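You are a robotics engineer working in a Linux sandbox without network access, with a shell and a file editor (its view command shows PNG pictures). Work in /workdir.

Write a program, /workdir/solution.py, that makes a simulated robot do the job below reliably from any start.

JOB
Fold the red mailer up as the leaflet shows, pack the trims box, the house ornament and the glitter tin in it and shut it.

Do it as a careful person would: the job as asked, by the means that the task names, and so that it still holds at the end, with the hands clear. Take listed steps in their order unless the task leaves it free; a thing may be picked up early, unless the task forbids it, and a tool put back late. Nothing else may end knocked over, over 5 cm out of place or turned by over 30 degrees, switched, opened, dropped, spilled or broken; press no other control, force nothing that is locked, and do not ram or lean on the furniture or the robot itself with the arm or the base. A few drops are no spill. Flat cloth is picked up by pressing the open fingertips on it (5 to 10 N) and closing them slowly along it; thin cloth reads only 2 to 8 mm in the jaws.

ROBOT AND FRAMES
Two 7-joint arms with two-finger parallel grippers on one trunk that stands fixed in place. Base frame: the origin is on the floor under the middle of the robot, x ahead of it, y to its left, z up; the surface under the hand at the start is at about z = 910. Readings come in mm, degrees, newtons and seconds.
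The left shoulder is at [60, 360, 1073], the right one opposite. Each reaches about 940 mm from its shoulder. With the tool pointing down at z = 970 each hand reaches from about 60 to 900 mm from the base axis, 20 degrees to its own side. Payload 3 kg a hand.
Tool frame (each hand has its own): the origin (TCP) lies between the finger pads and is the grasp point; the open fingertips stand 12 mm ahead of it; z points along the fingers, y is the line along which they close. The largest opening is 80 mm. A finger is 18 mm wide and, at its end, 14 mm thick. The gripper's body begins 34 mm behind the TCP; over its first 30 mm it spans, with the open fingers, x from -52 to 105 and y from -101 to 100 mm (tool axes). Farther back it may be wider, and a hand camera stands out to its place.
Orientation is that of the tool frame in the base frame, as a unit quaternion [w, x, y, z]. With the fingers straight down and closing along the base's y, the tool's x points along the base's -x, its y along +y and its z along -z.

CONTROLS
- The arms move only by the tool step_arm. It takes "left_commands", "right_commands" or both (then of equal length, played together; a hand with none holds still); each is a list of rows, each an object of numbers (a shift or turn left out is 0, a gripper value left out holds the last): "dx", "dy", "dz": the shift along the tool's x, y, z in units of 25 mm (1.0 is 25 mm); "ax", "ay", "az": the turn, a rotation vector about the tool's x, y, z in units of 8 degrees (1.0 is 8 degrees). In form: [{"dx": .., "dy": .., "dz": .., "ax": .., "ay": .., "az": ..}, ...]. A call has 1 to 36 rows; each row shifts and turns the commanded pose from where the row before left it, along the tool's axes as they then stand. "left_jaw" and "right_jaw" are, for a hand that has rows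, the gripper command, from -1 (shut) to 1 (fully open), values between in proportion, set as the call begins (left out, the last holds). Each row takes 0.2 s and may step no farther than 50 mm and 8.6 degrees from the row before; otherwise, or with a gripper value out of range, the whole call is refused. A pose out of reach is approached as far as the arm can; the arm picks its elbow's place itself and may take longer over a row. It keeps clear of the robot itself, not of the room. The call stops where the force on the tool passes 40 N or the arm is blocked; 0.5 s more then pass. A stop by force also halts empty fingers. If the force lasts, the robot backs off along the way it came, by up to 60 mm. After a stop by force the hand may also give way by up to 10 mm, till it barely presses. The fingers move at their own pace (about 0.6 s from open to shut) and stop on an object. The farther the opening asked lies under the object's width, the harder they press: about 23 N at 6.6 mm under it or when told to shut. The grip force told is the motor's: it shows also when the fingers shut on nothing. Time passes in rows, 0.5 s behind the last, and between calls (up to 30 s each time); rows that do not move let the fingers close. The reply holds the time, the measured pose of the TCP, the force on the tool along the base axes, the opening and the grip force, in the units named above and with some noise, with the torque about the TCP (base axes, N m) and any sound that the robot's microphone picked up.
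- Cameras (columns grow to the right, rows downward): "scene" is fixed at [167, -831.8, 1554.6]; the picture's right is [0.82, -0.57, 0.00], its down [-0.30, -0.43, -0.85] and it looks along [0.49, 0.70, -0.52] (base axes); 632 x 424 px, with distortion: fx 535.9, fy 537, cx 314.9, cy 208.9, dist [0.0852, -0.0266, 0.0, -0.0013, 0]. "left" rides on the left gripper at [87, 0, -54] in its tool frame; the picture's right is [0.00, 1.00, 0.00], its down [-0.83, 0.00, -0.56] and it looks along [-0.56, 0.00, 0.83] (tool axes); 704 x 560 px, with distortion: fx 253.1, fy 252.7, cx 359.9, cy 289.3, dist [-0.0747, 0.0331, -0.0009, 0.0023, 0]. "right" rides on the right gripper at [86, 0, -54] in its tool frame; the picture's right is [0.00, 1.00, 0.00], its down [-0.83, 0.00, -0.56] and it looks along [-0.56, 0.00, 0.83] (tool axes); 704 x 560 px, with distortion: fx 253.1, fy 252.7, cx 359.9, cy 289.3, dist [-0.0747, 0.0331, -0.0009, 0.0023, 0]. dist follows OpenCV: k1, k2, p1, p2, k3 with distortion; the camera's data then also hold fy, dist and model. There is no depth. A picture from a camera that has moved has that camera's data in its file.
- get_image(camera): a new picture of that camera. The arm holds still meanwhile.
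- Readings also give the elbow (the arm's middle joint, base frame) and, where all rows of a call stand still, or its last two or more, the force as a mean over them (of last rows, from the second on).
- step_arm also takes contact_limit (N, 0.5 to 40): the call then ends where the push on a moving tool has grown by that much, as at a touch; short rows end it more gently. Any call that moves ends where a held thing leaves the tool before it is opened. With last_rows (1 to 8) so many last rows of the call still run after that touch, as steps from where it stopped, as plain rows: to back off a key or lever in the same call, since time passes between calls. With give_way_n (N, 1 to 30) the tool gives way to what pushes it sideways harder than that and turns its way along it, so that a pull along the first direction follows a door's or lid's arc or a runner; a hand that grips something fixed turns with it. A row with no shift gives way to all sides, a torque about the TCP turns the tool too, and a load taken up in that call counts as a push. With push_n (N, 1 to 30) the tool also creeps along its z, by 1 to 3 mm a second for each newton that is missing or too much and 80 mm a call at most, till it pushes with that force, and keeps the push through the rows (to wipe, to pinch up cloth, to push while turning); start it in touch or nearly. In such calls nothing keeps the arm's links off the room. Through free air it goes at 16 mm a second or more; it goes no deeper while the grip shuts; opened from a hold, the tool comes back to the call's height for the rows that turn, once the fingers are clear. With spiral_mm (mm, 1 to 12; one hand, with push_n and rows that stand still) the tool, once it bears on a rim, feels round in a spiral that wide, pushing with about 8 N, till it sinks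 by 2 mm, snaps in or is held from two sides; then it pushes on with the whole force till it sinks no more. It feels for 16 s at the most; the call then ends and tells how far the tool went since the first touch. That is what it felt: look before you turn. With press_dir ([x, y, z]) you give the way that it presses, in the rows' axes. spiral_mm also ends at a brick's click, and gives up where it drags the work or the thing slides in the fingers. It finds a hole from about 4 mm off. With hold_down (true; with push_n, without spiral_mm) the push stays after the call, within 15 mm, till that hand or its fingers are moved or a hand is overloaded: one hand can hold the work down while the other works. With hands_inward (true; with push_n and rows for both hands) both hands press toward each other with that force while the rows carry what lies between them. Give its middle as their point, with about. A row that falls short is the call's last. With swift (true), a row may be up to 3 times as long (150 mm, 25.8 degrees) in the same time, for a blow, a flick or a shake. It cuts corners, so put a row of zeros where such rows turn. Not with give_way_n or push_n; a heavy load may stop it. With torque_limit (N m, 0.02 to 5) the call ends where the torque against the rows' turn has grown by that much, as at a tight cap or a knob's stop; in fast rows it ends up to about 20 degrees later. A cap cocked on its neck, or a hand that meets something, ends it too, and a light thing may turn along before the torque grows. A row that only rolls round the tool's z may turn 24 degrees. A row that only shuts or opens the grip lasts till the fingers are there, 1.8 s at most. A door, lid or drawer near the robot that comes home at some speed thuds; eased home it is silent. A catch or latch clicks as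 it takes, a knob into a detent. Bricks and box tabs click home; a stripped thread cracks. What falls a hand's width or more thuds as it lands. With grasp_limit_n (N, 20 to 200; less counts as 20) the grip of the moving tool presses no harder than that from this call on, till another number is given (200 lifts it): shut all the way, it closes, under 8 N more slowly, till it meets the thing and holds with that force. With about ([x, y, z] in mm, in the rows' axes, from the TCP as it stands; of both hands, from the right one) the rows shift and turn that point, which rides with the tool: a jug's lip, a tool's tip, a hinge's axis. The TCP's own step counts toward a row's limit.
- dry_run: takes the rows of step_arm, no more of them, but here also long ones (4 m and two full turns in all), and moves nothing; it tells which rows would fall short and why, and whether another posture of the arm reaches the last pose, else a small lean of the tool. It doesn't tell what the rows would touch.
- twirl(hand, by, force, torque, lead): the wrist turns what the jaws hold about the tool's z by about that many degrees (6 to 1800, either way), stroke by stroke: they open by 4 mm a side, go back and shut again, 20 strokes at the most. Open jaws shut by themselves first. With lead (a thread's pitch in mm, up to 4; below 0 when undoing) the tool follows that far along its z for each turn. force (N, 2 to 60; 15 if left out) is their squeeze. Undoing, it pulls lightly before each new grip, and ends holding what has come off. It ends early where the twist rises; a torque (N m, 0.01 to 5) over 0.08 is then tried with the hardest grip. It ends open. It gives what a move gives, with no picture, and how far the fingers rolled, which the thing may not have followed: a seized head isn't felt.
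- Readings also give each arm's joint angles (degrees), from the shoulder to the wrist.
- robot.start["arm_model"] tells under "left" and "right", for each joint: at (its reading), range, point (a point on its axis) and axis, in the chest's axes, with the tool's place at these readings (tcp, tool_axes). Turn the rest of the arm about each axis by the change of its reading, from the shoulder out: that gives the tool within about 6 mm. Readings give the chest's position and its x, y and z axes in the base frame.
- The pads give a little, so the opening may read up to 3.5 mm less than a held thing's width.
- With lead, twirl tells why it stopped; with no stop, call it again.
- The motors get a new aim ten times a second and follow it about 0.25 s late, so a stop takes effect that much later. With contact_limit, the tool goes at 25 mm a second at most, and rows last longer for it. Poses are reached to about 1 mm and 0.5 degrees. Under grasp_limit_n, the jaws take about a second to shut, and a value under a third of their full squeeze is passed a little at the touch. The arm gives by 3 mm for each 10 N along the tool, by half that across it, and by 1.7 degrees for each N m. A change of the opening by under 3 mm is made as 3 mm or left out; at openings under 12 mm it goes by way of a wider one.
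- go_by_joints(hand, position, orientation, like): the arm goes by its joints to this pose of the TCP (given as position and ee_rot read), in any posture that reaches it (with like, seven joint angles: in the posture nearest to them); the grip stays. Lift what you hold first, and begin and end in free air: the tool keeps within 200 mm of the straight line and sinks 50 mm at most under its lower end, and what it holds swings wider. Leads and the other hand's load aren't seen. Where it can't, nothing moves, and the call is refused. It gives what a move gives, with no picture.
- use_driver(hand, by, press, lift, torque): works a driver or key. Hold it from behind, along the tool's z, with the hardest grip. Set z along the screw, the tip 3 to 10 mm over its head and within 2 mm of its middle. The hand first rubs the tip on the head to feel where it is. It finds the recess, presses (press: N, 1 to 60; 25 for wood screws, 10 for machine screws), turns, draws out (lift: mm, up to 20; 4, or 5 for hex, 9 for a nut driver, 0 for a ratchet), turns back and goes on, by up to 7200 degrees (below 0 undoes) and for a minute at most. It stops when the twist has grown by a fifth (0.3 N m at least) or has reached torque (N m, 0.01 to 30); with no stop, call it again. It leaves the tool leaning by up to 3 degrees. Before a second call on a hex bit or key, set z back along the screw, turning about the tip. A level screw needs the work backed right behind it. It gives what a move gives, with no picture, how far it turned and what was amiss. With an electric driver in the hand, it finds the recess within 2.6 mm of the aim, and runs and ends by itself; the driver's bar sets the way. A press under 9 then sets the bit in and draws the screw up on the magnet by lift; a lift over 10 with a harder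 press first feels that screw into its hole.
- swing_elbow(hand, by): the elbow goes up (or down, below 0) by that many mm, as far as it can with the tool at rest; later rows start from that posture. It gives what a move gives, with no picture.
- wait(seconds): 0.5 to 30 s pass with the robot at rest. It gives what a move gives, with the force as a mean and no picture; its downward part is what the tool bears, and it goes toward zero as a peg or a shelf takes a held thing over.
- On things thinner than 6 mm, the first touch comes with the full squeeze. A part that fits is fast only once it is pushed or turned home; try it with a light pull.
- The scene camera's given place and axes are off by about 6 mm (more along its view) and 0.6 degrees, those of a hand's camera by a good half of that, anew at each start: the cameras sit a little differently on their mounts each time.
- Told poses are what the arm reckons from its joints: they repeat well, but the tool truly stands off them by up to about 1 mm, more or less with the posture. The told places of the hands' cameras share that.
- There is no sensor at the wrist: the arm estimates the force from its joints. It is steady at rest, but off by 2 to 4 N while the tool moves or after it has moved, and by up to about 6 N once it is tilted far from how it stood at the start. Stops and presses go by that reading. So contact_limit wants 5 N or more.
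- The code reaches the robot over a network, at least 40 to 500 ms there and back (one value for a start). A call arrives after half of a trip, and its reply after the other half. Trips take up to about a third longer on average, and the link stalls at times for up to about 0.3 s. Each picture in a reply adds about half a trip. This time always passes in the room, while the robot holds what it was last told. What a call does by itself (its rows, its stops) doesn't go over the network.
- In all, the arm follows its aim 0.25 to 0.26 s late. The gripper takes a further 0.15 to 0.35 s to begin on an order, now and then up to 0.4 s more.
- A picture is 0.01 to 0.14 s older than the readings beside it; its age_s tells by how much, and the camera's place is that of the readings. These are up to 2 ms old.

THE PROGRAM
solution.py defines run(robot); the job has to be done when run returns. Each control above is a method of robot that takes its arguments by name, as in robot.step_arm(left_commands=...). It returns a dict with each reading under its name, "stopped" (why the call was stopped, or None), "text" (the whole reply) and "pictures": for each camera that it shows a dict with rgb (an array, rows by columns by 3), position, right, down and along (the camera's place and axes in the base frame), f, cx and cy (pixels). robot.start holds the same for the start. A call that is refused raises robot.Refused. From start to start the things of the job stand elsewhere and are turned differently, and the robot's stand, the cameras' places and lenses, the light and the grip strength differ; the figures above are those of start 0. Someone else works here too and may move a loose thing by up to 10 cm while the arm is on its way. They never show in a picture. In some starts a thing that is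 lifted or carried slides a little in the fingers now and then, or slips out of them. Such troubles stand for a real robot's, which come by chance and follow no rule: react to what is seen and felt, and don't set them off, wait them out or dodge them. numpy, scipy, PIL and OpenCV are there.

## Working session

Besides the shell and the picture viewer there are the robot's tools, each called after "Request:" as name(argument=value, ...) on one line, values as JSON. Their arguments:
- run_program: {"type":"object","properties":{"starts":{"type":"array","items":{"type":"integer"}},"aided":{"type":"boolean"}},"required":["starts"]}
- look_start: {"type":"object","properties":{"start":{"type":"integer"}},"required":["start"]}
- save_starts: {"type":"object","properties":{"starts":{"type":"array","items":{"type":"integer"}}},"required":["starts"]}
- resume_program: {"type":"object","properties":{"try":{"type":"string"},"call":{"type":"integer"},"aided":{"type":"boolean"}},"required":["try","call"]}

Start 0 reads:
t: 0.0
left_position: [643.1, 259.8, 1191.4]
left_ee_rot: [0.0, 0.0, 1.0, 0.0]
left_force: [0.0, 0.0, 0.0]
left_wrist_torque: [0.0, 0.0, 0.0]
left_gripper_width: 79.9
left_finger_force: 0.0
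left_joint angles: [6.7, 5.3, 3.2, 94.2, -0.3, 80.5, 9.9]
left_elbow: [169.9, 342.2, 1380.2]
right_position: [612.8, -294.4, 1167.3]
right_ee_rot: [0.0, 0.001, 1.0, 0.0]
right_force: [0.0, 0.0, 0.0]
right_wrist_torque: [0.0, 0.0, 0.0]
right_gripper_width: 79.9
right_finger_force: 0.1
right_joint angles: [4.8, -1.1, 1.9, 105.6, 0.0, 75.6, 6.8]
right_elbow: [136.0, -351.0, 1391.1]
chest position: [-0.0, 0.1, 1073.0]
chest axes: [[1.0, -0.0002, 0.0], [0.0002, 1.0, 0.0], [0.0, 0.0, 1.0]]
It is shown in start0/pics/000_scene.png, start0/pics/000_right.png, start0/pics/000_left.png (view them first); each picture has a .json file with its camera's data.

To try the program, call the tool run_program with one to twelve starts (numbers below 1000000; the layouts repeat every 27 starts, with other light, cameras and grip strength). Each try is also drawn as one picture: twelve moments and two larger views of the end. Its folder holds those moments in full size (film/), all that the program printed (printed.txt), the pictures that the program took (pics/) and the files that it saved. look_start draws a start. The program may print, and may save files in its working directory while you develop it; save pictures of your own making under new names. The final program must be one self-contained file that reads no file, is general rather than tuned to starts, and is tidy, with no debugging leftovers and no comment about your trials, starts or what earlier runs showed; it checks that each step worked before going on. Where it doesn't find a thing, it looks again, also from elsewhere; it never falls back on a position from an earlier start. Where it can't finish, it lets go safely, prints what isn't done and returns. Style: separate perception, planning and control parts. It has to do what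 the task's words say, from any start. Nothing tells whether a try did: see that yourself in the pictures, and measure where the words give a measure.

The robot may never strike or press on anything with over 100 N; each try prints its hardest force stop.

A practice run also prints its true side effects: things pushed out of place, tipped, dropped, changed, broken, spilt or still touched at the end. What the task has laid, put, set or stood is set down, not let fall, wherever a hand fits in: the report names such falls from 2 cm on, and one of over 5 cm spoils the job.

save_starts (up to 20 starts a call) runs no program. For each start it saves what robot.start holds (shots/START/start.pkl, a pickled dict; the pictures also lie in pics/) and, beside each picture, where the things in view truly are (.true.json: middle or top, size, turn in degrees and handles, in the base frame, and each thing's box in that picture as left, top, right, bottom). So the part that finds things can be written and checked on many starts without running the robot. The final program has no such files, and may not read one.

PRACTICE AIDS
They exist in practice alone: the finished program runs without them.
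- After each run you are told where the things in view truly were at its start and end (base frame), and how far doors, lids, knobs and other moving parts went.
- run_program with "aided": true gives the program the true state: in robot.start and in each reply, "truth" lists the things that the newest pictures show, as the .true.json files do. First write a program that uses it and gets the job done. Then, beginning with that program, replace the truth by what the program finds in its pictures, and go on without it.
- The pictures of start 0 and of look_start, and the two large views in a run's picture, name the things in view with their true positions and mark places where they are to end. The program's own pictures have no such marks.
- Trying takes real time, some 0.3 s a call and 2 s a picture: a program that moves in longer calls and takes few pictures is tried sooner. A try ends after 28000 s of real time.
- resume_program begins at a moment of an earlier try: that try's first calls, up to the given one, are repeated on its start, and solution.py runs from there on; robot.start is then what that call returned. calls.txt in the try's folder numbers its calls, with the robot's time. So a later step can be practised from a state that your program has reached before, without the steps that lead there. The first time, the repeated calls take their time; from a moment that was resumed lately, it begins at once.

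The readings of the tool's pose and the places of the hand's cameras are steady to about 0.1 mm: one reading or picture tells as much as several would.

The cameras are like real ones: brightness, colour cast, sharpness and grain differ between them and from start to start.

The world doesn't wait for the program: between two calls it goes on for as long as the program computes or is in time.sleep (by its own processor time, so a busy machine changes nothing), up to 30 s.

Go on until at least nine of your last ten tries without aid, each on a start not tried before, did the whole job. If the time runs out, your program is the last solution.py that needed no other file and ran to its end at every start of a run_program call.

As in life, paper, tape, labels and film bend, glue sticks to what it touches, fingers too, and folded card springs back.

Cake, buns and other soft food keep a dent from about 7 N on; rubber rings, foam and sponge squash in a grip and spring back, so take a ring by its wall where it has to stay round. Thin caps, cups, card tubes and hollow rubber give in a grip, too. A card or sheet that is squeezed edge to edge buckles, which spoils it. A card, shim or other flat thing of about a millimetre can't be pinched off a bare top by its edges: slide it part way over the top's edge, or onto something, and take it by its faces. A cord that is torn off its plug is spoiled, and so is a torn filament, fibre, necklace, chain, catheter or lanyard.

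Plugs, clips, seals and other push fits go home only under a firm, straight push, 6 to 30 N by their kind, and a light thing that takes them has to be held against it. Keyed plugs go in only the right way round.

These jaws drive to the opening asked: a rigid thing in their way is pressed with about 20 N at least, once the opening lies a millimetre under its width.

```bash
cd /workdir; ls -laR . | head -50; cat start0/pics/*.json; nproc; free -g; python3 -c "import cv2, scipy, numpy; print(cv2.__version__, scipy.__version__, numpy.__version__)"; python3 --version
```

```text
.:
total 16
drwxr-xr-x  4 agent agent 4096 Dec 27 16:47 .
drwxr-xr-x 22 root  root  4096 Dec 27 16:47 ..
drwxr-xr-x  2 agent agent 4096 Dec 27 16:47 pics
drwxr-xr-x  3 agent agent 4096 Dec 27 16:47 start0

./pics:
total 8
drwxr-xr-x 2 agent agent 4096 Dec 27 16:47 .
drwxr-xr-x 4 agent agent 4096 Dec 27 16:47 ..

./start0:
total 12
drwxr-xr-x 3 agent agent 4096 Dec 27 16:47 .
drwxr-xr-x 4 agent agent 4096 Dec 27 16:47 ..
drwxr-xr-x 2 agent agent 4096 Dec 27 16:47 pics

./start0/pics:
total 1500
drwxr-xr-x 2 agent agent   4096 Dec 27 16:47 .
drwxr-xr-x 3 agent agent   4096 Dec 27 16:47 ..
-rw-r--r-- 1 agent agent    273 Jan  1  1970 000_left.json
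-rw-r--r-- 1 agent agent 597056 Jan  1  1970 000_left.png
-rw-r--r-- 1 agent agent    271 Jan  1  1970 000_right.json
-rw-r--r-- 1 agent agent 494125 Jan  1  1970 000_right.png
-rw-r--r-- 1 agent agent    273 Jan  1  1970 000_scene.json
-rw-r--r-- 1 agent agent 419854 Jan  1  1970 000_scene.png
{"position": [557.0, 260.1, 1245.0], "right": [-0.0002, 1.0, 0.0006], "down": [0.8273, -0.0002, 0.5617], "along": [0.5617, 0.0006, -0.8273], "f": 253.1, "cx": 359.9, "cy": 289.3, "fy": 252.7, "dist": [-0.0747, 0.0331, -0.0009, 0.0023, 0], "model": "radial", "age_s": 0.043}{"position": [526.8, -294.3, 1221.2], "right": [0.0004, 1.0, 0.0004], "down": [0.8278, -0.0006, 0.561], "along": [0.561, 0.0001, -0.8278], "f": 253.1, "cx": 359.9, "cy": 289.3, "fy": 252.7, "dist": [-0.0747, 0.0331, -0.0009, 0.0023, 0], "model": "radial", "age_s": 0.056}{"position": [167.0, -831.8, 1554.6], "right": [0.8218, -0.5697, 0.0], "down": [-0.2972, -0.4287, -0.8532], "along": [0.4861, 0.7012, -0.5216], "f": 535.9, "cx": 314.9, "cy": 208.9, "fy": 537.0, "dist": [0.0852, -0.0266, 0.0, -0.0013, 0], "model": "radial", "age_s": 0.027}2
               total        used        free      shared  buff/cache   available
Mem:               3           0           3           0           0           3
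Swap:              0           0           0
4.12.0 1.16.1 2.3.5
Python 3.13.15
```

View /workdir/start0/pics/000_scene.png

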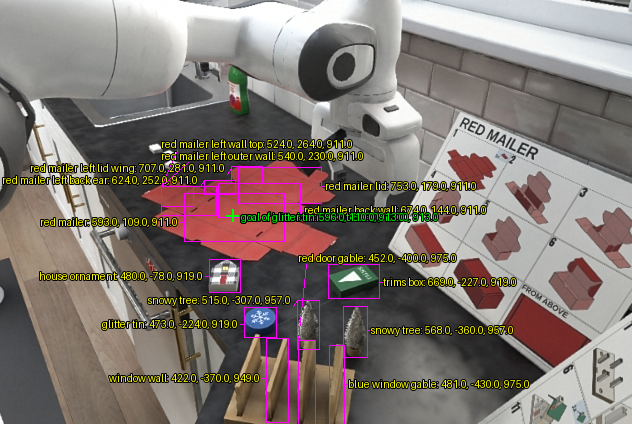

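View /workdir/start0/pics/000_right.png

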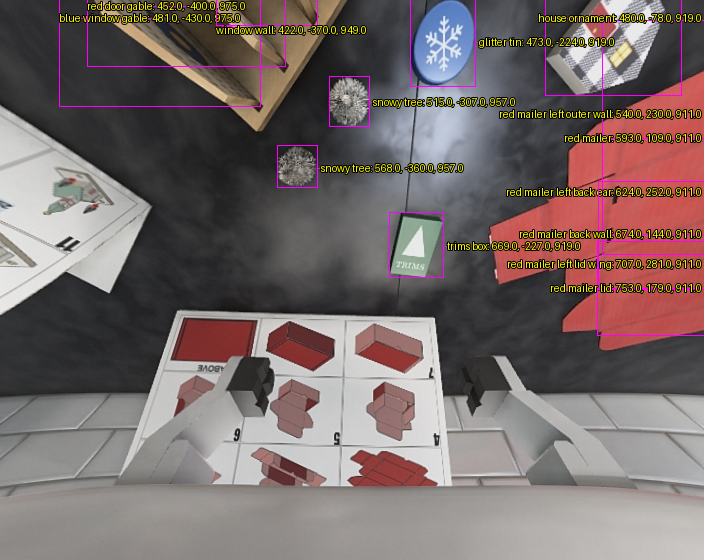

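View /workdir/start0/pics/000_left.png

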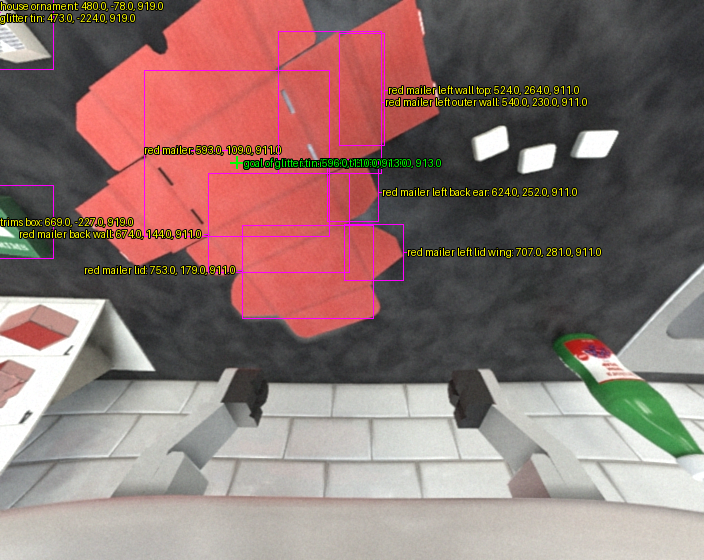

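Request:
save_starts(starts=[0,1,2,3,4,5,6,7,8,9,10,11,12,13,14,15,16,17,18,19])

```text
shots/0: start.pkl, pics/000_scene.true.json, pics/000_right.true.json, pics/000_left.true.json
shots/1: start.pkl, pics/000_scene.true.json, pics/000_right.true.json, pics/000_left.true.json
shots/2: start.pkl, pics/000_scene.true.json, pics/000_right.true.json, pics/000_left.true.json
shots/3: start.pkl, pics/000_scene.true.json, pics/000_right.true.json, pics/000_left.true.json
shots/4: start.pkl, pics/000_scene.true.json, pics/000_right.true.json, pics/000_left.true.json
shots/5: start.pkl, pics/000_scene.true.json, pics/000_right.true.json, pics/000_left.true.json
shots/6: start.pkl, pics/000_scene.true.json, pics/000_right.true.json, pics/000_left.true.json
shots/7: start.pkl, pics/000_scene.true.json, pics/000_right.true.json, pics/000_left.true.json
shots/8: start.pkl, pics/000_scene.true.json, pics/000_right.true.json, pics/000_left.true.json
shots/9: start.pkl, pics/000_scene.true.json, pics/000_right.true.json, pics/000_left.true.json
shots/10: start.pkl, pics/000_scene.true.json, pics/000_right.true.json, pics/000_left.true.json
shots/11: start.pkl, pics/000_scene.true.json, pics/000_right.true.json, pics/000_left.true.json
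shots/12: start.pkl, pics/000_scene.true.json, pics/000_right.true.json, pics/000_left.true.json
shots/13: start.pkl, pics/000_scene.true.json, pics/000_right.true.json, pics/000_left.true.json
shots/14: start.pkl, pics/000_scene.true.json, pics/000_right.true.json, pics/000_left.true.json
shots/15: start.pkl, pics/000_scene.true.json, pics/000_right.true.json, pics/000_left.true.json
shots/16: start.pkl, pics/000_scene.true.json, pics/000_right.true.json, pics/000_left.true.json
shots/17: start.pkl, pics/000_scene.true.json, pics/000_right.true.json, pics/000_left.true.json
shots/18: start.pkl, pics/000_scene.true.json, pics/000_right.true.json, pics/000_left.true.json
shots/19: start.pkl, pics/000_scene.true.json, pics/000_right.true.json, pics/000_left.true.json
```

Request:
save_starts(starts=[20,21,22,23,24,25,26])

```text
shots/20: start.pkl, pics/000_scene.true.json, pics/000_right.true.json, pics/000_left.true.json
shots/21: start.pkl, pics/000_scene.true.json, pics/000_right.true.json, pics/000_left.true.json
shots/22: start.pkl, pics/000_scene.true.json, pics/000_right.true.json, pics/000_left.true.json
shots/23: start.pkl, pics/000_scene.true.json, pics/000_right.true.json, pics/000_left.true.json
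shots/24: start.pkl, pics/000_scene.true.json, pics/000_right.true.json, pics/000_left.true.json
shots/25: start.pkl, pics/000_scene.true.json, pics/000_right.true.json, pics/000_left.true.json
shots/26: start.pkl, pics/000_scene.true.json, pics/000_right.true.json, pics/000_left.true.json
```

```bash
cd /workdir; ls -R shots/0; cat shots/0/pics/000_scene.true.json; echo; cat shots/0/pics/000_left.true.json; echo; python3 -c "
import pickle
d=pickle.load(open('shots/0/start.pkl','rb'))
for k,v in d.items():
    if k=='pictures':
        for c,p in v.items(): print(c,{a:(b.shape if a=='rgb' else b) for a,b in p.items()})
    else: print(k,':',v)
"
```

```text
shots/0:
pics
start.pkl

shots/0/pics:
000_left.json
000_left.png
000_left.true.json
000_right.json
000_right.png
000_right.true.json
000_scene.json
000_scene.png
000_scene.true.json
{"time_s": 0.0, "things": [{"name": "red mailer", "centre": [593.0, 109.0, 911.0], "size": [196.0, 108.0, 3.0], "yaw": -66.0, "tilt": 0, "foot_top_z": [910.0, 913.0], "box": [184, 193, 284, 241]}, {"name": "trims box", "centre": [669.0, -227.0, 919.0], "size": [50.0, 80.0, 18.0], "yaw": 82.0, "tilt": 0, "foot_top_z": [910.0, 928.0], "box": [328, 264, 379, 298]}, {"name": "red mailer inside", "top": [596.0, 110.0, 913.0], "size": [152.0, 81.0], "yaw": -66.0}, {"name": "house ornament", "centre": [480.0, -78.0, 919.0], "size": [50.0, 75.0, 18.0], "yaw": -33.0, "tilt": 0, "foot_top_z": [910.0, 928.0], "box": [209, 259, 240, 292]}, {"name": "glitter tin", "centre": [473.0, -224.0, 919.0], "size": [52.0, 52.0, 18.0], "yaw": 100.0, "tilt": 0, "foot_top_z": [910.0, 928.0], "box": [244, 307, 276, 337]}, {"name": "snowy tree", "centre": [568.0, -360.0, 957.0], "size": [36.0, 36.0, 95.0], "yaw": -90.0, "tilt": 0, "foot_top_z": [910.0, 1005.0], "box":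 [343, 306, 367, 357]}, {"name": "snowy tree", "centre": [515.0, -307.0, 957.0], "size": [36.0, 36.0, 95.0], "yaw": -90.0, "tilt": 0, "foot_top_z": [910.0, 1005.0], "box": [297, 300, 319, 349]}, {"name": "blue window gable", "centre": [481.0, -430.0, 975.0], "size": [88.0, 6.0, 118.0], "yaw": -135.0, "tilt": 0, "foot_top_z": [916.0, 1034.0], "box": [329, 345, 344, 425]}, {"name": "red door gable", "centre": [452.0, -400.0, 975.0], "size": [88.0, 6.0, 118.0], "yaw": -135.0, "tilt": 0, "foot_top_z": [916.0, 1034.0], "box": [298, 340, 315, 425]}, {"name": "red mailer left back ear", "centre": [624.0, 252.0, 911.0], "handles": [[614.0, 267.0, 911.0]], "moves": "turns", "axis": [0.92, 0.4, 0.0], "pivot": [636.0, 231.0, 911.0], "now": 0.0, "shut_open": [90.0, 0.0], "box": [204, 180, 235, 194]}, {"name": "red mailer left lid wing", "centre": [707.0, 281.0, 911.0], "handles": [[706.0, 309.0, 911.0]], "moves": "turns", "axis": [0.92, 0.4, 0.0], "pivot": [716.0, 258.0, 911.0], "now": 0.0, "shut_open": [90.0, 0.0], "box": [231, 166, 262, 183]}, {"name": "red mailer left outer wall", "centre": [540.0, 230.0, 911.0], "moves": "turns", "axis": [0.92, 0.4, 0.0], "pivot": [553.0, 199.0, 911.0], "now": -0.0, "shut_open": [90.0, 0.0], "box": [161, 186, 216, 215]}, {"name": "window wall", "centre": [422.0, -370.0, 949.0], "size": [96.0, 6.0, 66.0], "yaw": -135.0, "tilt": 0, "foot_top_z": [916.0, 982.0], "box": [266, 338, 288, 422]}, {"name": "red mailer left wall top", "centre": [524.0, 264.0, 911.0], "moves": "turns", "axis": [0.92, 0.4, 0.0], "pivot": [526.0, 261.0, 911.0], "now": 0.0, "shut_open": [90.0, 0.0], "box": [161, 186, 193, 206]}, {"name": "red mailer back wall", "centre": [674.0, 144.0, 911.0], "moves": "turns", "axis": [0.4, -0.92, 0.0], "pivot": [642.0, 131.0, 911.0], "now":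 -0.0, "shut_open": [90.0, 0.0], "box": [218, 183, 300, 217]}, {"name": "red mailer lid", "centre": [753.0, 179.0, 911.0], "moves": "turns", "axis": [0.4, -0.92, 0.0], "pivot": [705.0, 158.0, 911.0], "now": -0.0, "shut_open": [90.0, 0.0], "box": [238, 167, 321, 203]}]}
{"time_s": 0.0, "things": [{"name": "red mailer", "centre": [593.0, 109.0, 911.0], "size": [196.0, 108.0, 3.0], "yaw": -66.0, "tilt": 0, "foot_top_z": [910.0, 913.0], "box": [144, 70, 329, 236]}, {"name": "trims box", "centre": [669.0, -227.0, 919.0], "size": [50.0, 80.0, 18.0], "yaw": 82.0, "tilt": 0, "foot_top_z": [910.0, 928.0], "box": [-73, 185, 53, 258]}, {"name": "red mailer inside", "top": [596.0, 110.0, 913.0], "size": [152.0, 81.0], "yaw": -66.0}, {"name": "house ornament", "centre": [480.0, -78.0, 919.0], "size": [50.0, 75.0, 18.0], "yaw": -33.0, "tilt": 0, "foot_top_z": [910.0, 928.0], "box": [-268, -190, 53, 69]}, {"name": "glitter tin", "centre": [473.0, -224.0, 919.0], "size": [52.0, 52.0, 18.0], "yaw": 100.0, "tilt": 0, "foot_top_z": [910.0, 928.0], "box": [-330, -92, -256, -12]}, {"name": "snowy tree", "centre": [568.0, -360.0, 957.0], "size": [36.0, 36.0, 95.0], "yaw": -90.0, "tilt": 0, "foot_top_z": [910.0, 1005.0]}, {"name": "snowy tree", "centre": [515.0, -307.0, 957.0], "size": [36.0, 36.0, 95.0], "yaw": -90.0, "tilt": 0, "foot_top_z": [910.0, 1005.0]}, {"name": "blue window gable", "centre": [481.0, -430.0, 975.0], "size": [88.0, 6.0, 118.0], "yaw": -135.0, "tilt": 0, "foot_top_z": [916.0, 1034.0]}, {"name": "red door gable", "centre": [452.0, -400.0, 975.0], "size": [88.0, 6.0, 118.0], "yaw": -135.0, "tilt": 0, "foot_top_z": [916.0, 1034.0]}, {"name": "red mailer left back ear", "centre": [624.0, 252.0, 911.0], "handles": [[614.0, 267.0, 911.0]], "moves": "turns", "axis": [0.92, 0.4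, 0.0], "pivot": [636.0, 231.0, 911.0], "now": 0.0, "shut_open": [90.0, 0.0], "box": [327, 159, 378, 221]}, {"name": "red mailer left lid wing", "centre": [707.0, 281.0, 911.0], "handles": [[706.0, 309.0, 911.0]], "moves": "turns", "axis": [0.92, 0.4, 0.0], "pivot": [716.0, 258.0, 911.0], "now": 0.0, "shut_open": [90.0, 0.0], "box": [344, 224, 403, 280]}, {"name": "red mailer left outer wall", "centre": [540.0, 230.0, 911.0], "moves": "turns", "axis": [0.92, 0.4, 0.0], "pivot": [553.0, 199.0, 911.0], "now": -0.0, "shut_open": [90.0, 0.0], "box": [278, 31, 381, 173]}, {"name": "window wall", "centre": [422.0, -370.0, 949.0], "size": [96.0, 6.0, 66.0], "yaw": -135.0, "tilt": 0, "foot_top_z": [916.0, 982.0]}, {"name": "red mailer left wall top", "centre": [524.0, 264.0, 911.0], "moves": "turns", "axis": [0.92, 0.4, 0.0], "pivot": [526.0, 261.0, 911.0], "now": 0.0, "shut_open": [90.0, 0.0], "box": [339, 33, 384, 145]}, {"name": "red mailer back wall", "centre": [674.0, 144.0, 911.0], "moves": "turns", "axis": [0.4, -0.92, 0.0], "pivot": [642.0, 131.0, 911.0], "now": -0.0, "shut_open": [90.0, 0.0], "box": [208, 173, 349, 272]}, {"name": "red mailer lid", "centre": [753.0, 179.0, 911.0], "moves": "turns", "axis": [0.4, -0.92, 0.0], "pivot": [705.0, 158.0, 911.0], "now": -0.0, "shut_open": [90.0, 0.0], "box": [242, 225, 373, 318]}]}
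stopped : None
text : t: 0.0
left_position: [643.1, 259.8, 1191.4]
left_ee_rot: [0.0, 0.0, 1.0, 0.0]
left_force: [0.0, 0.0, 0.0]
left_wrist_torque: [0.0, 0.0, 0.0]
left_gripper_width: 79.9
left_finger_force: 0.0
left_joint angles: [6.7, 5.3, 3.2, 94.2, -0.3, 80.5, 9.9]
left_elbow: [169.9, 342.2, 1380.2]
right_position: [612.8, -294.4, 1167.3]
right_ee_rot: [0.0, 0.001, 1.0, 0.0]
right_force: [0.0, 0.0, 0.0]
right_wrist_torque: [0.0, 0.0, 0.0]
right_gripper_width: 79.9
right_finger_force: 0.1
right_joint angles: [4.8, -1.1, 1.9, 105.6, 0.0, 75.6, 6.8]
right_elbow: [136.0, -351.0, 1391.1]
chest position: [-0.0, 0.1, 1073.0]
chest axes: [[1.0, -0.0002, 0.0], [0.0002, 1.0, 0.0], [0.0, 0.0, 1.0]]
t : 0.0
left_position : [643.1, 259.8, 1191.4]
left_ee_rot : [0.0, 0.0, 1.0, 0.0]
left_force : [0.0, 0.0, 0.0]
left_wrist_torque : [0.0, 0.0, 0.0]
left_gripper_width : 79.9
left_finger_force : 0.0
left_joint angles : [6.7, 5.3, 3.2, 94.2, -0.3, 80.5, 9.9]
left_elbow : [169.9, 342.2, 1380.2]
right_position : [612.8, -294.4, 1167.3]
right_ee_rot : [0.0, 0.001, 1.0, 0.0]
right_force : [0.0, 0.0, 0.0]
right_wrist_torque : [0.0, 0.0, 0.0]
right_gripper_width : 79.9
right_finger_force : 0.1
right_joint angles : [4.8, -1.1, 1.9, 105.6, 0.0, 75.6, 6.8]
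right_elbow : [136.0, -351.0, 1391.1]
chest position : [-0.0, 0.1, 1073.0]
chest axes : [[1.0, -0.0002, 0.0], [0.0002, 1.0, 0.0], [0.0, 0.0, 1.0]]
scene {'position': array([ 167. , -831.8, 1554.6]), 'right': array([ 0.8218, -0.5697,  0.    ]), 'down': array([-0.2972, -0.4287, -0.8532]), 'along': array([ 0.4861,  0.7012, -0.5216]), 'f': 535.9, 'cx': 314.9, 'cy': 208.9, 'fy': 537.0, 'dist': array([ 0.0852, -0.0266,  0.    , -0.0013,  0.    ]), 'model': 'radial', 'age_s': 0.027, 'rgb': (424, 632, 3)}
right {'position': array([ 526.8, -294.3, 1221.2]), 'right': array([4.e-04, 1.e+00, 4.e-04]), 'down': array([ 8.278e-01, -6.000e-04,  5.610e-01]), 'along': array([ 5.610e-01,  1.000e-04, -8.278e-01]), 'f': 253.1, 'cx': 359.9, 'cy': 289.3, 'fy': 252.7, 'dist': array([-0.0747,  0.0331, -0.0009,  0.0023,  0.    ]), 'model': 'radial', 'age_s': 0.056, 'rgb': (560, 704, 3)}
left {'position': array([ 557. ,  260.1, 1245. ]), 'right': array([-2.e-04,  1.e+00,  6.e-04]), 'down': array([ 8.273e-01, -2.000e-04,  5.617e-01]), 'along': array([ 5.617e-01,  6.000e-04, -8.273e-01]), 'f': 253.1, 'cx': 359.9, 'cy': 289.3, 'fy': 252.7, 'dist': array([-0.0747,  0.0331, -0.0009,  0.0023,  0.    ]), 'model': 'radial', 'age_s': 0.043, 'rgb': (560, 704, 3)}
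arm_model : {'left': {'at': [6.7, 5.25, 3.2, 94.24, -0.32, 80.51, 9.93], 'range': [[-164.0, 164.0], [-99.0, 99.0], [-164.0, 164.0], [6.0, 174.0], [-164.0, 164.0], [-33.0, 179.0], [-209.0, 119.0]], 'point': [[60.0, 360.0, 0.0], [60.0, 360.0, 0.0], [88.7, 356.6, 314.7], [169.7, 342.5, 307.1], [556.2, 275.2, 325.2], [556.2, 275.2, 325.2], [642.9, 260.1, 218.3]], 'axis': [[0.0, 0.0, -1.0], [0.1167, 0.9932, 0.0], [-0.091, 0.0107, -0.9958], [0.1717, 0.9851, -0.0051], [-0.9715, 0.1702, 0.1647], [0.1726, 0.985, 0.0003], [-0.0003, -0.0003, 1.0]], 'slides': [False, False, False, False, False, False, False], 'tcp': [642.9, 260.1, 118.3], 'tool_axes': [[-1.0, 0.0001, -0.0003], [0.0001, 1.0, 0.0003], [0.0003, 0.0003, -1.0]]}, 'right': {'at': [4.83, -1.09, 1.95, 105.59, 0.04, 75.56, 6.81], 'range': [[-164.0, 164.0], [-99.0, 99.0], [-164.0, 164.0], [6.0, 174.0], [-164.0, 164.0], [-33.0, 179.0], [-209.0, 119.0]], 'point': [[60.0, -360.0, 0.0], [60.0, -360.0, 0.0], [54.0, -360.5, 315.9], [135.9, -350.8, 317.5], [525.6, -304.5, 301.3], [525.6, -304.5, 301.3], [612.9, -294.2, 194.2]], 'axis': [[0.0, 0.0, 1.0], [-0.0842, 0.9965, 0.0], [-0.019, -0.0016, 0.9998], [-0.1179, 0.993, -0.0006], [0.9614, 0.114, -0.2503], [-0.1177, 0.993, 0.0001], [-0.0009, 0.0, -1.0]], 'slides': [False, False, False, False, False, False, False], 'tcp': [612.8, -294.2, 94.2], 'tool_axes': [[-1.0, 0.0008, 0.0009], [0.0008, 1.0, 0.0], [-0.0009, 0.0, -1.0]]}}
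```

```bash
cd /workdir; mkdir -p view; cat > mont.py <<'E'
import sys,cv2,numpy as np
def mont(files,out,cols,scale=1.0,labels=None):
    ims=[cv2.imread(f) if isinstance(f,str) else f for f in files]
    h=max(i.shape[0] for i in ims); w=max(i.shape[1] for i in ims)
    rows=(len(ims)+cols-1)//cols
    M=np.zeros((rows*h,cols*w,3),np.uint8)
    for k,i in enumerate(ims):
        i=i.copy()
        if labels: cv2.putText(i,str(labels[k]),(5,25),0,0.8,(0,255,255),2)
        M[(k//cols)*h:(k//cols)*h+i.shape[0],(k%cols)*w:(k%cols)*w+i.shape[1]]=i
    M=cv2.resize(M,None,fx=scale,fy=scale,interpolation=cv2.INTER_AREA if scale<1 else cv2.INTER_CUBIC)
    cv2.imwrite(out,M)
E
python3 -c "
from mont import *
mont([f'shots/{i}/pics/000_scene.png' for i in range(9)],'view/a.png',3,0.9,list(range(9)))
i=cv2.imread('shots/0/pics/000_scene.png'); cv2.imwrite('view/b.png',cv2.resize(i[100:400,380:632],None,fx=4,fy=4,interpolation=cv2.INTER_CUBIC))
"
python3 - <<'E'
import json
for s in range(27):
    T={}
    for c in ['scene','left','right']:
        for t in json.load(open(f'/workdir/shots/{s}/pics/000_{c}.true.json'))['things']: T[t['name']]=t
    print(s, ' | '.join(f"{n[:7]} {T[n]['centre'][:2]} {T[n]['size']} {T[n]['yaw']}" if n in T else n+' none' for n in ['red mailer','trims box','house ornament','glitter tin']))
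    
E
```

```text
0 red mai [593.0, 109.0] [196.0, 108.0, 3.0] -66.0 | trims b [669.0, -227.0] [50.0, 80.0, 18.0] 82.0 | house o [480.0, -78.0] [50.0, 75.0, 18.0] -33.0 | glitter [473.0, -224.0] [52.0, 52.0, 18.0] 100.0
1 red mai [615.0, 42.0] [196.0, 108.0, 3.0] -70.0 | trims b [830.0, -233.0] [50.0, 80.0, 18.0] 9.0 | house o [814.0, -134.0] [50.0, 75.0, 18.0] -63.0 | glitter [602.0, -238.0] [52.0, 52.0, 18.0] 59.0
2 red mai [630.0, 126.0] [196.0, 108.0, 3.0] -92.0 | trims b [798.0, -95.0] [50.0, 80.0, 18.0] 25.0 | house o [500.0, -160.0] [50.0, 75.0, 18.0] -166.0 | glitter [640.0, -185.0] [52.0, 52.0, 18.0] -36.0
3 red mai [544.0, 33.0] [196.0, 108.0, 3.0] -87.0 | trims b [801.0, -124.0] [50.0, 80.0, 18.0] 152.0 | house o [611.0, -285.0] [50.0, 75.0, 18.0] -99.0 | glitter [794.0, -245.0] [52.0, 52.0, 18.0] 31.0
4 red mai [636.0, 121.0] [196.0, 108.0, 3.0] -96.0 | trims b [799.0, -124.0] [50.0, 80.0, 18.0] -98.0 | house o [598.0, -211.0] [50.0, 75.0, 18.0] -33.0 | glitter [725.0, -208.0] [52.0, 52.0, 18.0] -158.0
5 red mai [684.0, 62.0] [196.0, 108.0, 3.0] 21.0 | trims b [745.0, -137.0] [50.0, 80.0, 18.0] 99.0 | house o [531.0, -139.0] [50.0, 75.0, 18.0] -147.0 | glitter [637.0, -220.0] [52.0, 52.0, 18.0] 6.0
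6 red mai [607.0, 73.0] [196.0, 108.0, 3.0] 34.0 | trims b [734.0, -160.0] [50.0, 80.0, 18.0] -176.0 | house o [606.0, -186.0] [50.0, 75.0, 18.0] 161.0 | glitter [870.0, -53.0] [52.0, 52.0, 18.0] 12.0
7 red mai [662.0, 98.0] [196.0, 108.0, 3.0] -70.0 | trims b [624.0, -204.0] [50.0, 80.0, 18.0] -88.0 | house o [511.0, -281.0] [50.0, 75.0, 18.0] 54.0 | glitter [800.0, -138.0] [52.0, 52.0, 18.0] -178.0
8 red mai [592.0, 110.0] [196.0, 108.0, 3.0] -81.0 | trims b [813.0, -120.0] [50.0, 80.0, 18.0] -32.0 | house o [565.0, -229.0] [50.0, 75.0, 18.0] 170.0 | glitter [659.0, -187.0] [52.0, 52.0, 18.0] 65.0
9 red mai [557.0, 134.0] [196.0, 108.0, 3.0] -87.0 | trims b [806.0, -61.0] [50.0, 80.0, 18.0] -106.0 | house o [693.0, -179.0] [50.0, 75.0, 18.0] 176.0 | glitter [803.0, -163.0] [52.0, 52.0, 18.0] -135.0
10 red mai [644.0, 163.0] [196.0, 108.0, 3.0] -100.0 | trims b [775.0, -152.0] [50.0, 80.0, 18.0] -19.0 | house o [576.0, -144.0] [50.0, 75.0, 18.0] -101.0 | glitter [680.0, -134.0] [52.0, 52.0, 18.0] -9.0
11 red mai [644.0, 201.0] [196.0, 108.0, 3.0] -108.0 | trims b [756.0, -109.0] [50.0, 80.0, 18.0] 145.0 | house o [542.0, -161.0] [50.0, 75.0, 18.0] -127.0 | glitter [477.0, 35.0] [52.0, 52.0, 18.0] -19.0
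12 red mai [625.0, 159.0] [196.0, 108.0, 3.0] -101.0 | trims b [663.0, -142.0] [50.0, 80.0, 18.0] 14.0 | house o [536.0, -158.0] [50.0, 75.0, 18.0] -80.0 | glitter [818.0, -93.0] [52.0, 52.0, 18.0] 151.0
13 red mai [665.0, 127.0] [196.0, 108.0, 3.0] -57.0 | trims b [809.0, -215.0] [50.0, 80.0, 18.0] -9.0 | house o [586.0, -210.0] [50.0, 75.0, 18.0] 132.0 | glitter [722.0, -197.0] [52.0, 52.0, 18.0] -149.0
14 red mai [617.0, 52.0] [196.0, 108.0, 3.0] -106.0 | trims b [737.0, -217.0] [50.0, 80.0, 18.0] -51.0 | house o [526.0, -265.0] [50.0, 75.0, 18.0] 9.0 | glitter [631.0, -259.0] [52.0, 52.0, 18.0] 67.0
15 red mai [728.0, 101.0] [196.0, 108.0, 3.0] 65.0 | trims b [853.0, -226.0] [50.0, 80.0, 18.0] -95.0 | house o [662.0, -224.0] [50.0, 75.0, 18.0] 85.0 | glitter [771.0, -134.0] [52.0, 52.0, 18.0] 156.0
16 red mai [607.0, 12.0] [196.0, 108.0, 3.0] -52.0 | trims b [613.0, -273.0] [50.0, 80.0, 18.0] 170.0 | house o [515.0, -197.0] [50.0, 75.0, 18.0] 136.0 | glitter [749.0, -239.0] [52.0, 52.0, 18.0] 114.0
17 red mai [667.0, 75.0] [196.0, 108.0, 3.0] -53.0 | trims b [633.0, -287.0] [50.0, 80.0, 18.0] 147.0 | house o [511.0, -226.0] [50.0, 75.0, 18.0] 91.0 | glitter [638.0, -145.0] [52.0, 52.0, 18.0] -151.0
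18 red mai [577.0, 135.0] [196.0, 108.0, 3.0] -74.0 | trims b [751.0, -64.0] [50.0, 80.0, 18.0] -100.0 | house o [500.0, -110.0] [50.0, 75.0, 18.0] 30.0 | glitter [661.0, -161.0] [52.0, 52.0, 18.0] -16.0
19 red mai [689.0, 215.0] [196.0, 108.0, 3.0] -141.0 | trims b [748.0, -203.0] [50.0, 80.0, 18.0] -134.0 | house o [573.0, -214.0] [50.0, 75.0, 18.0] -128.0 | glitter [601.0, -102.0] [52.0, 52.0, 18.0] -153.0
20 red mai [583.0, 140.0] [196.0, 108.0, 3.0] -72.0 | trims b [739.0, -169.0] [50.0, 80.0, 18.0] -164.0 | house o [503.0, -93.0] [50.0, 75.0, 18.0] 23.0 | glitter [610.0, -235.0] [52.0, 52.0, 18.0] 158.0
21 red mai [642.0, 96.0] [196.0, 108.0, 3.0] -112.0 | trims b [776.0, -183.0] [50.0, 80.0, 18.0] -64.0 | house o [574.0, -223.0] [50.0, 75.0, 18.0] -178.0 | glitter [656.0, -157.0] [52.0, 52.0, 18.0] 144.0
22 red mai [647.0, -16.0] [196.0, 108.0, 3.0] 2.0 | trims b [730.0, -216.0] [50.0, 80.0, 18.0] 93.0 | house o [531.0, -289.0] [50.0, 75.0, 18.0] -9.0 | glitter [609.0, -327.0] [52.0, 52.0, 18.0] -101.0
23 red mai [628.0, 181.0] [196.0, 108.0, 3.0] -97.0 | trims b [765.0, -148.0] [50.0, 80.0, 18.0] 122.0 | house o [514.0, -57.0] [50.0, 75.0, 18.0] -169.0 | glitter [560.0, -164.0] [52.0, 52.0, 18.0] 8.0
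24 red mai [682.0, 165.0] [196.0, 108.0, 3.0] 37.0 | trims b [817.0, -158.0] [50.0, 80.0, 18.0] 36.0 | house o [577.0, -154.0] [50.0, 75.0, 18.0] 165.0 | glitter [672.0, -57.0] [52.0, 52.0, 18.0] 79.0
25 red mai [532.0, 155.0] [196.0, 108.0, 3.0] -90.0 | trims b [792.0, -54.0] [50.0, 80.0, 18.0] -21.0 | house o [600.0, -149.0] [50.0, 75.0, 18.0] -112.0 | glitter [696.0, -150.0] [52.0, 52.0, 18.0] 128.0
26 red mai [614.0, 129.0] [196.0, 108.0, 3.0] -149.0 | trims b [603.0, -234.0] [50.0, 80.0, 18.0] 175.0 | house o [493.0, -201.0] [50.0, 75.0, 18.0] 75.0 | glitter [701.0, -198.0] [52.0, 52.0, 18.0] -92.0
```

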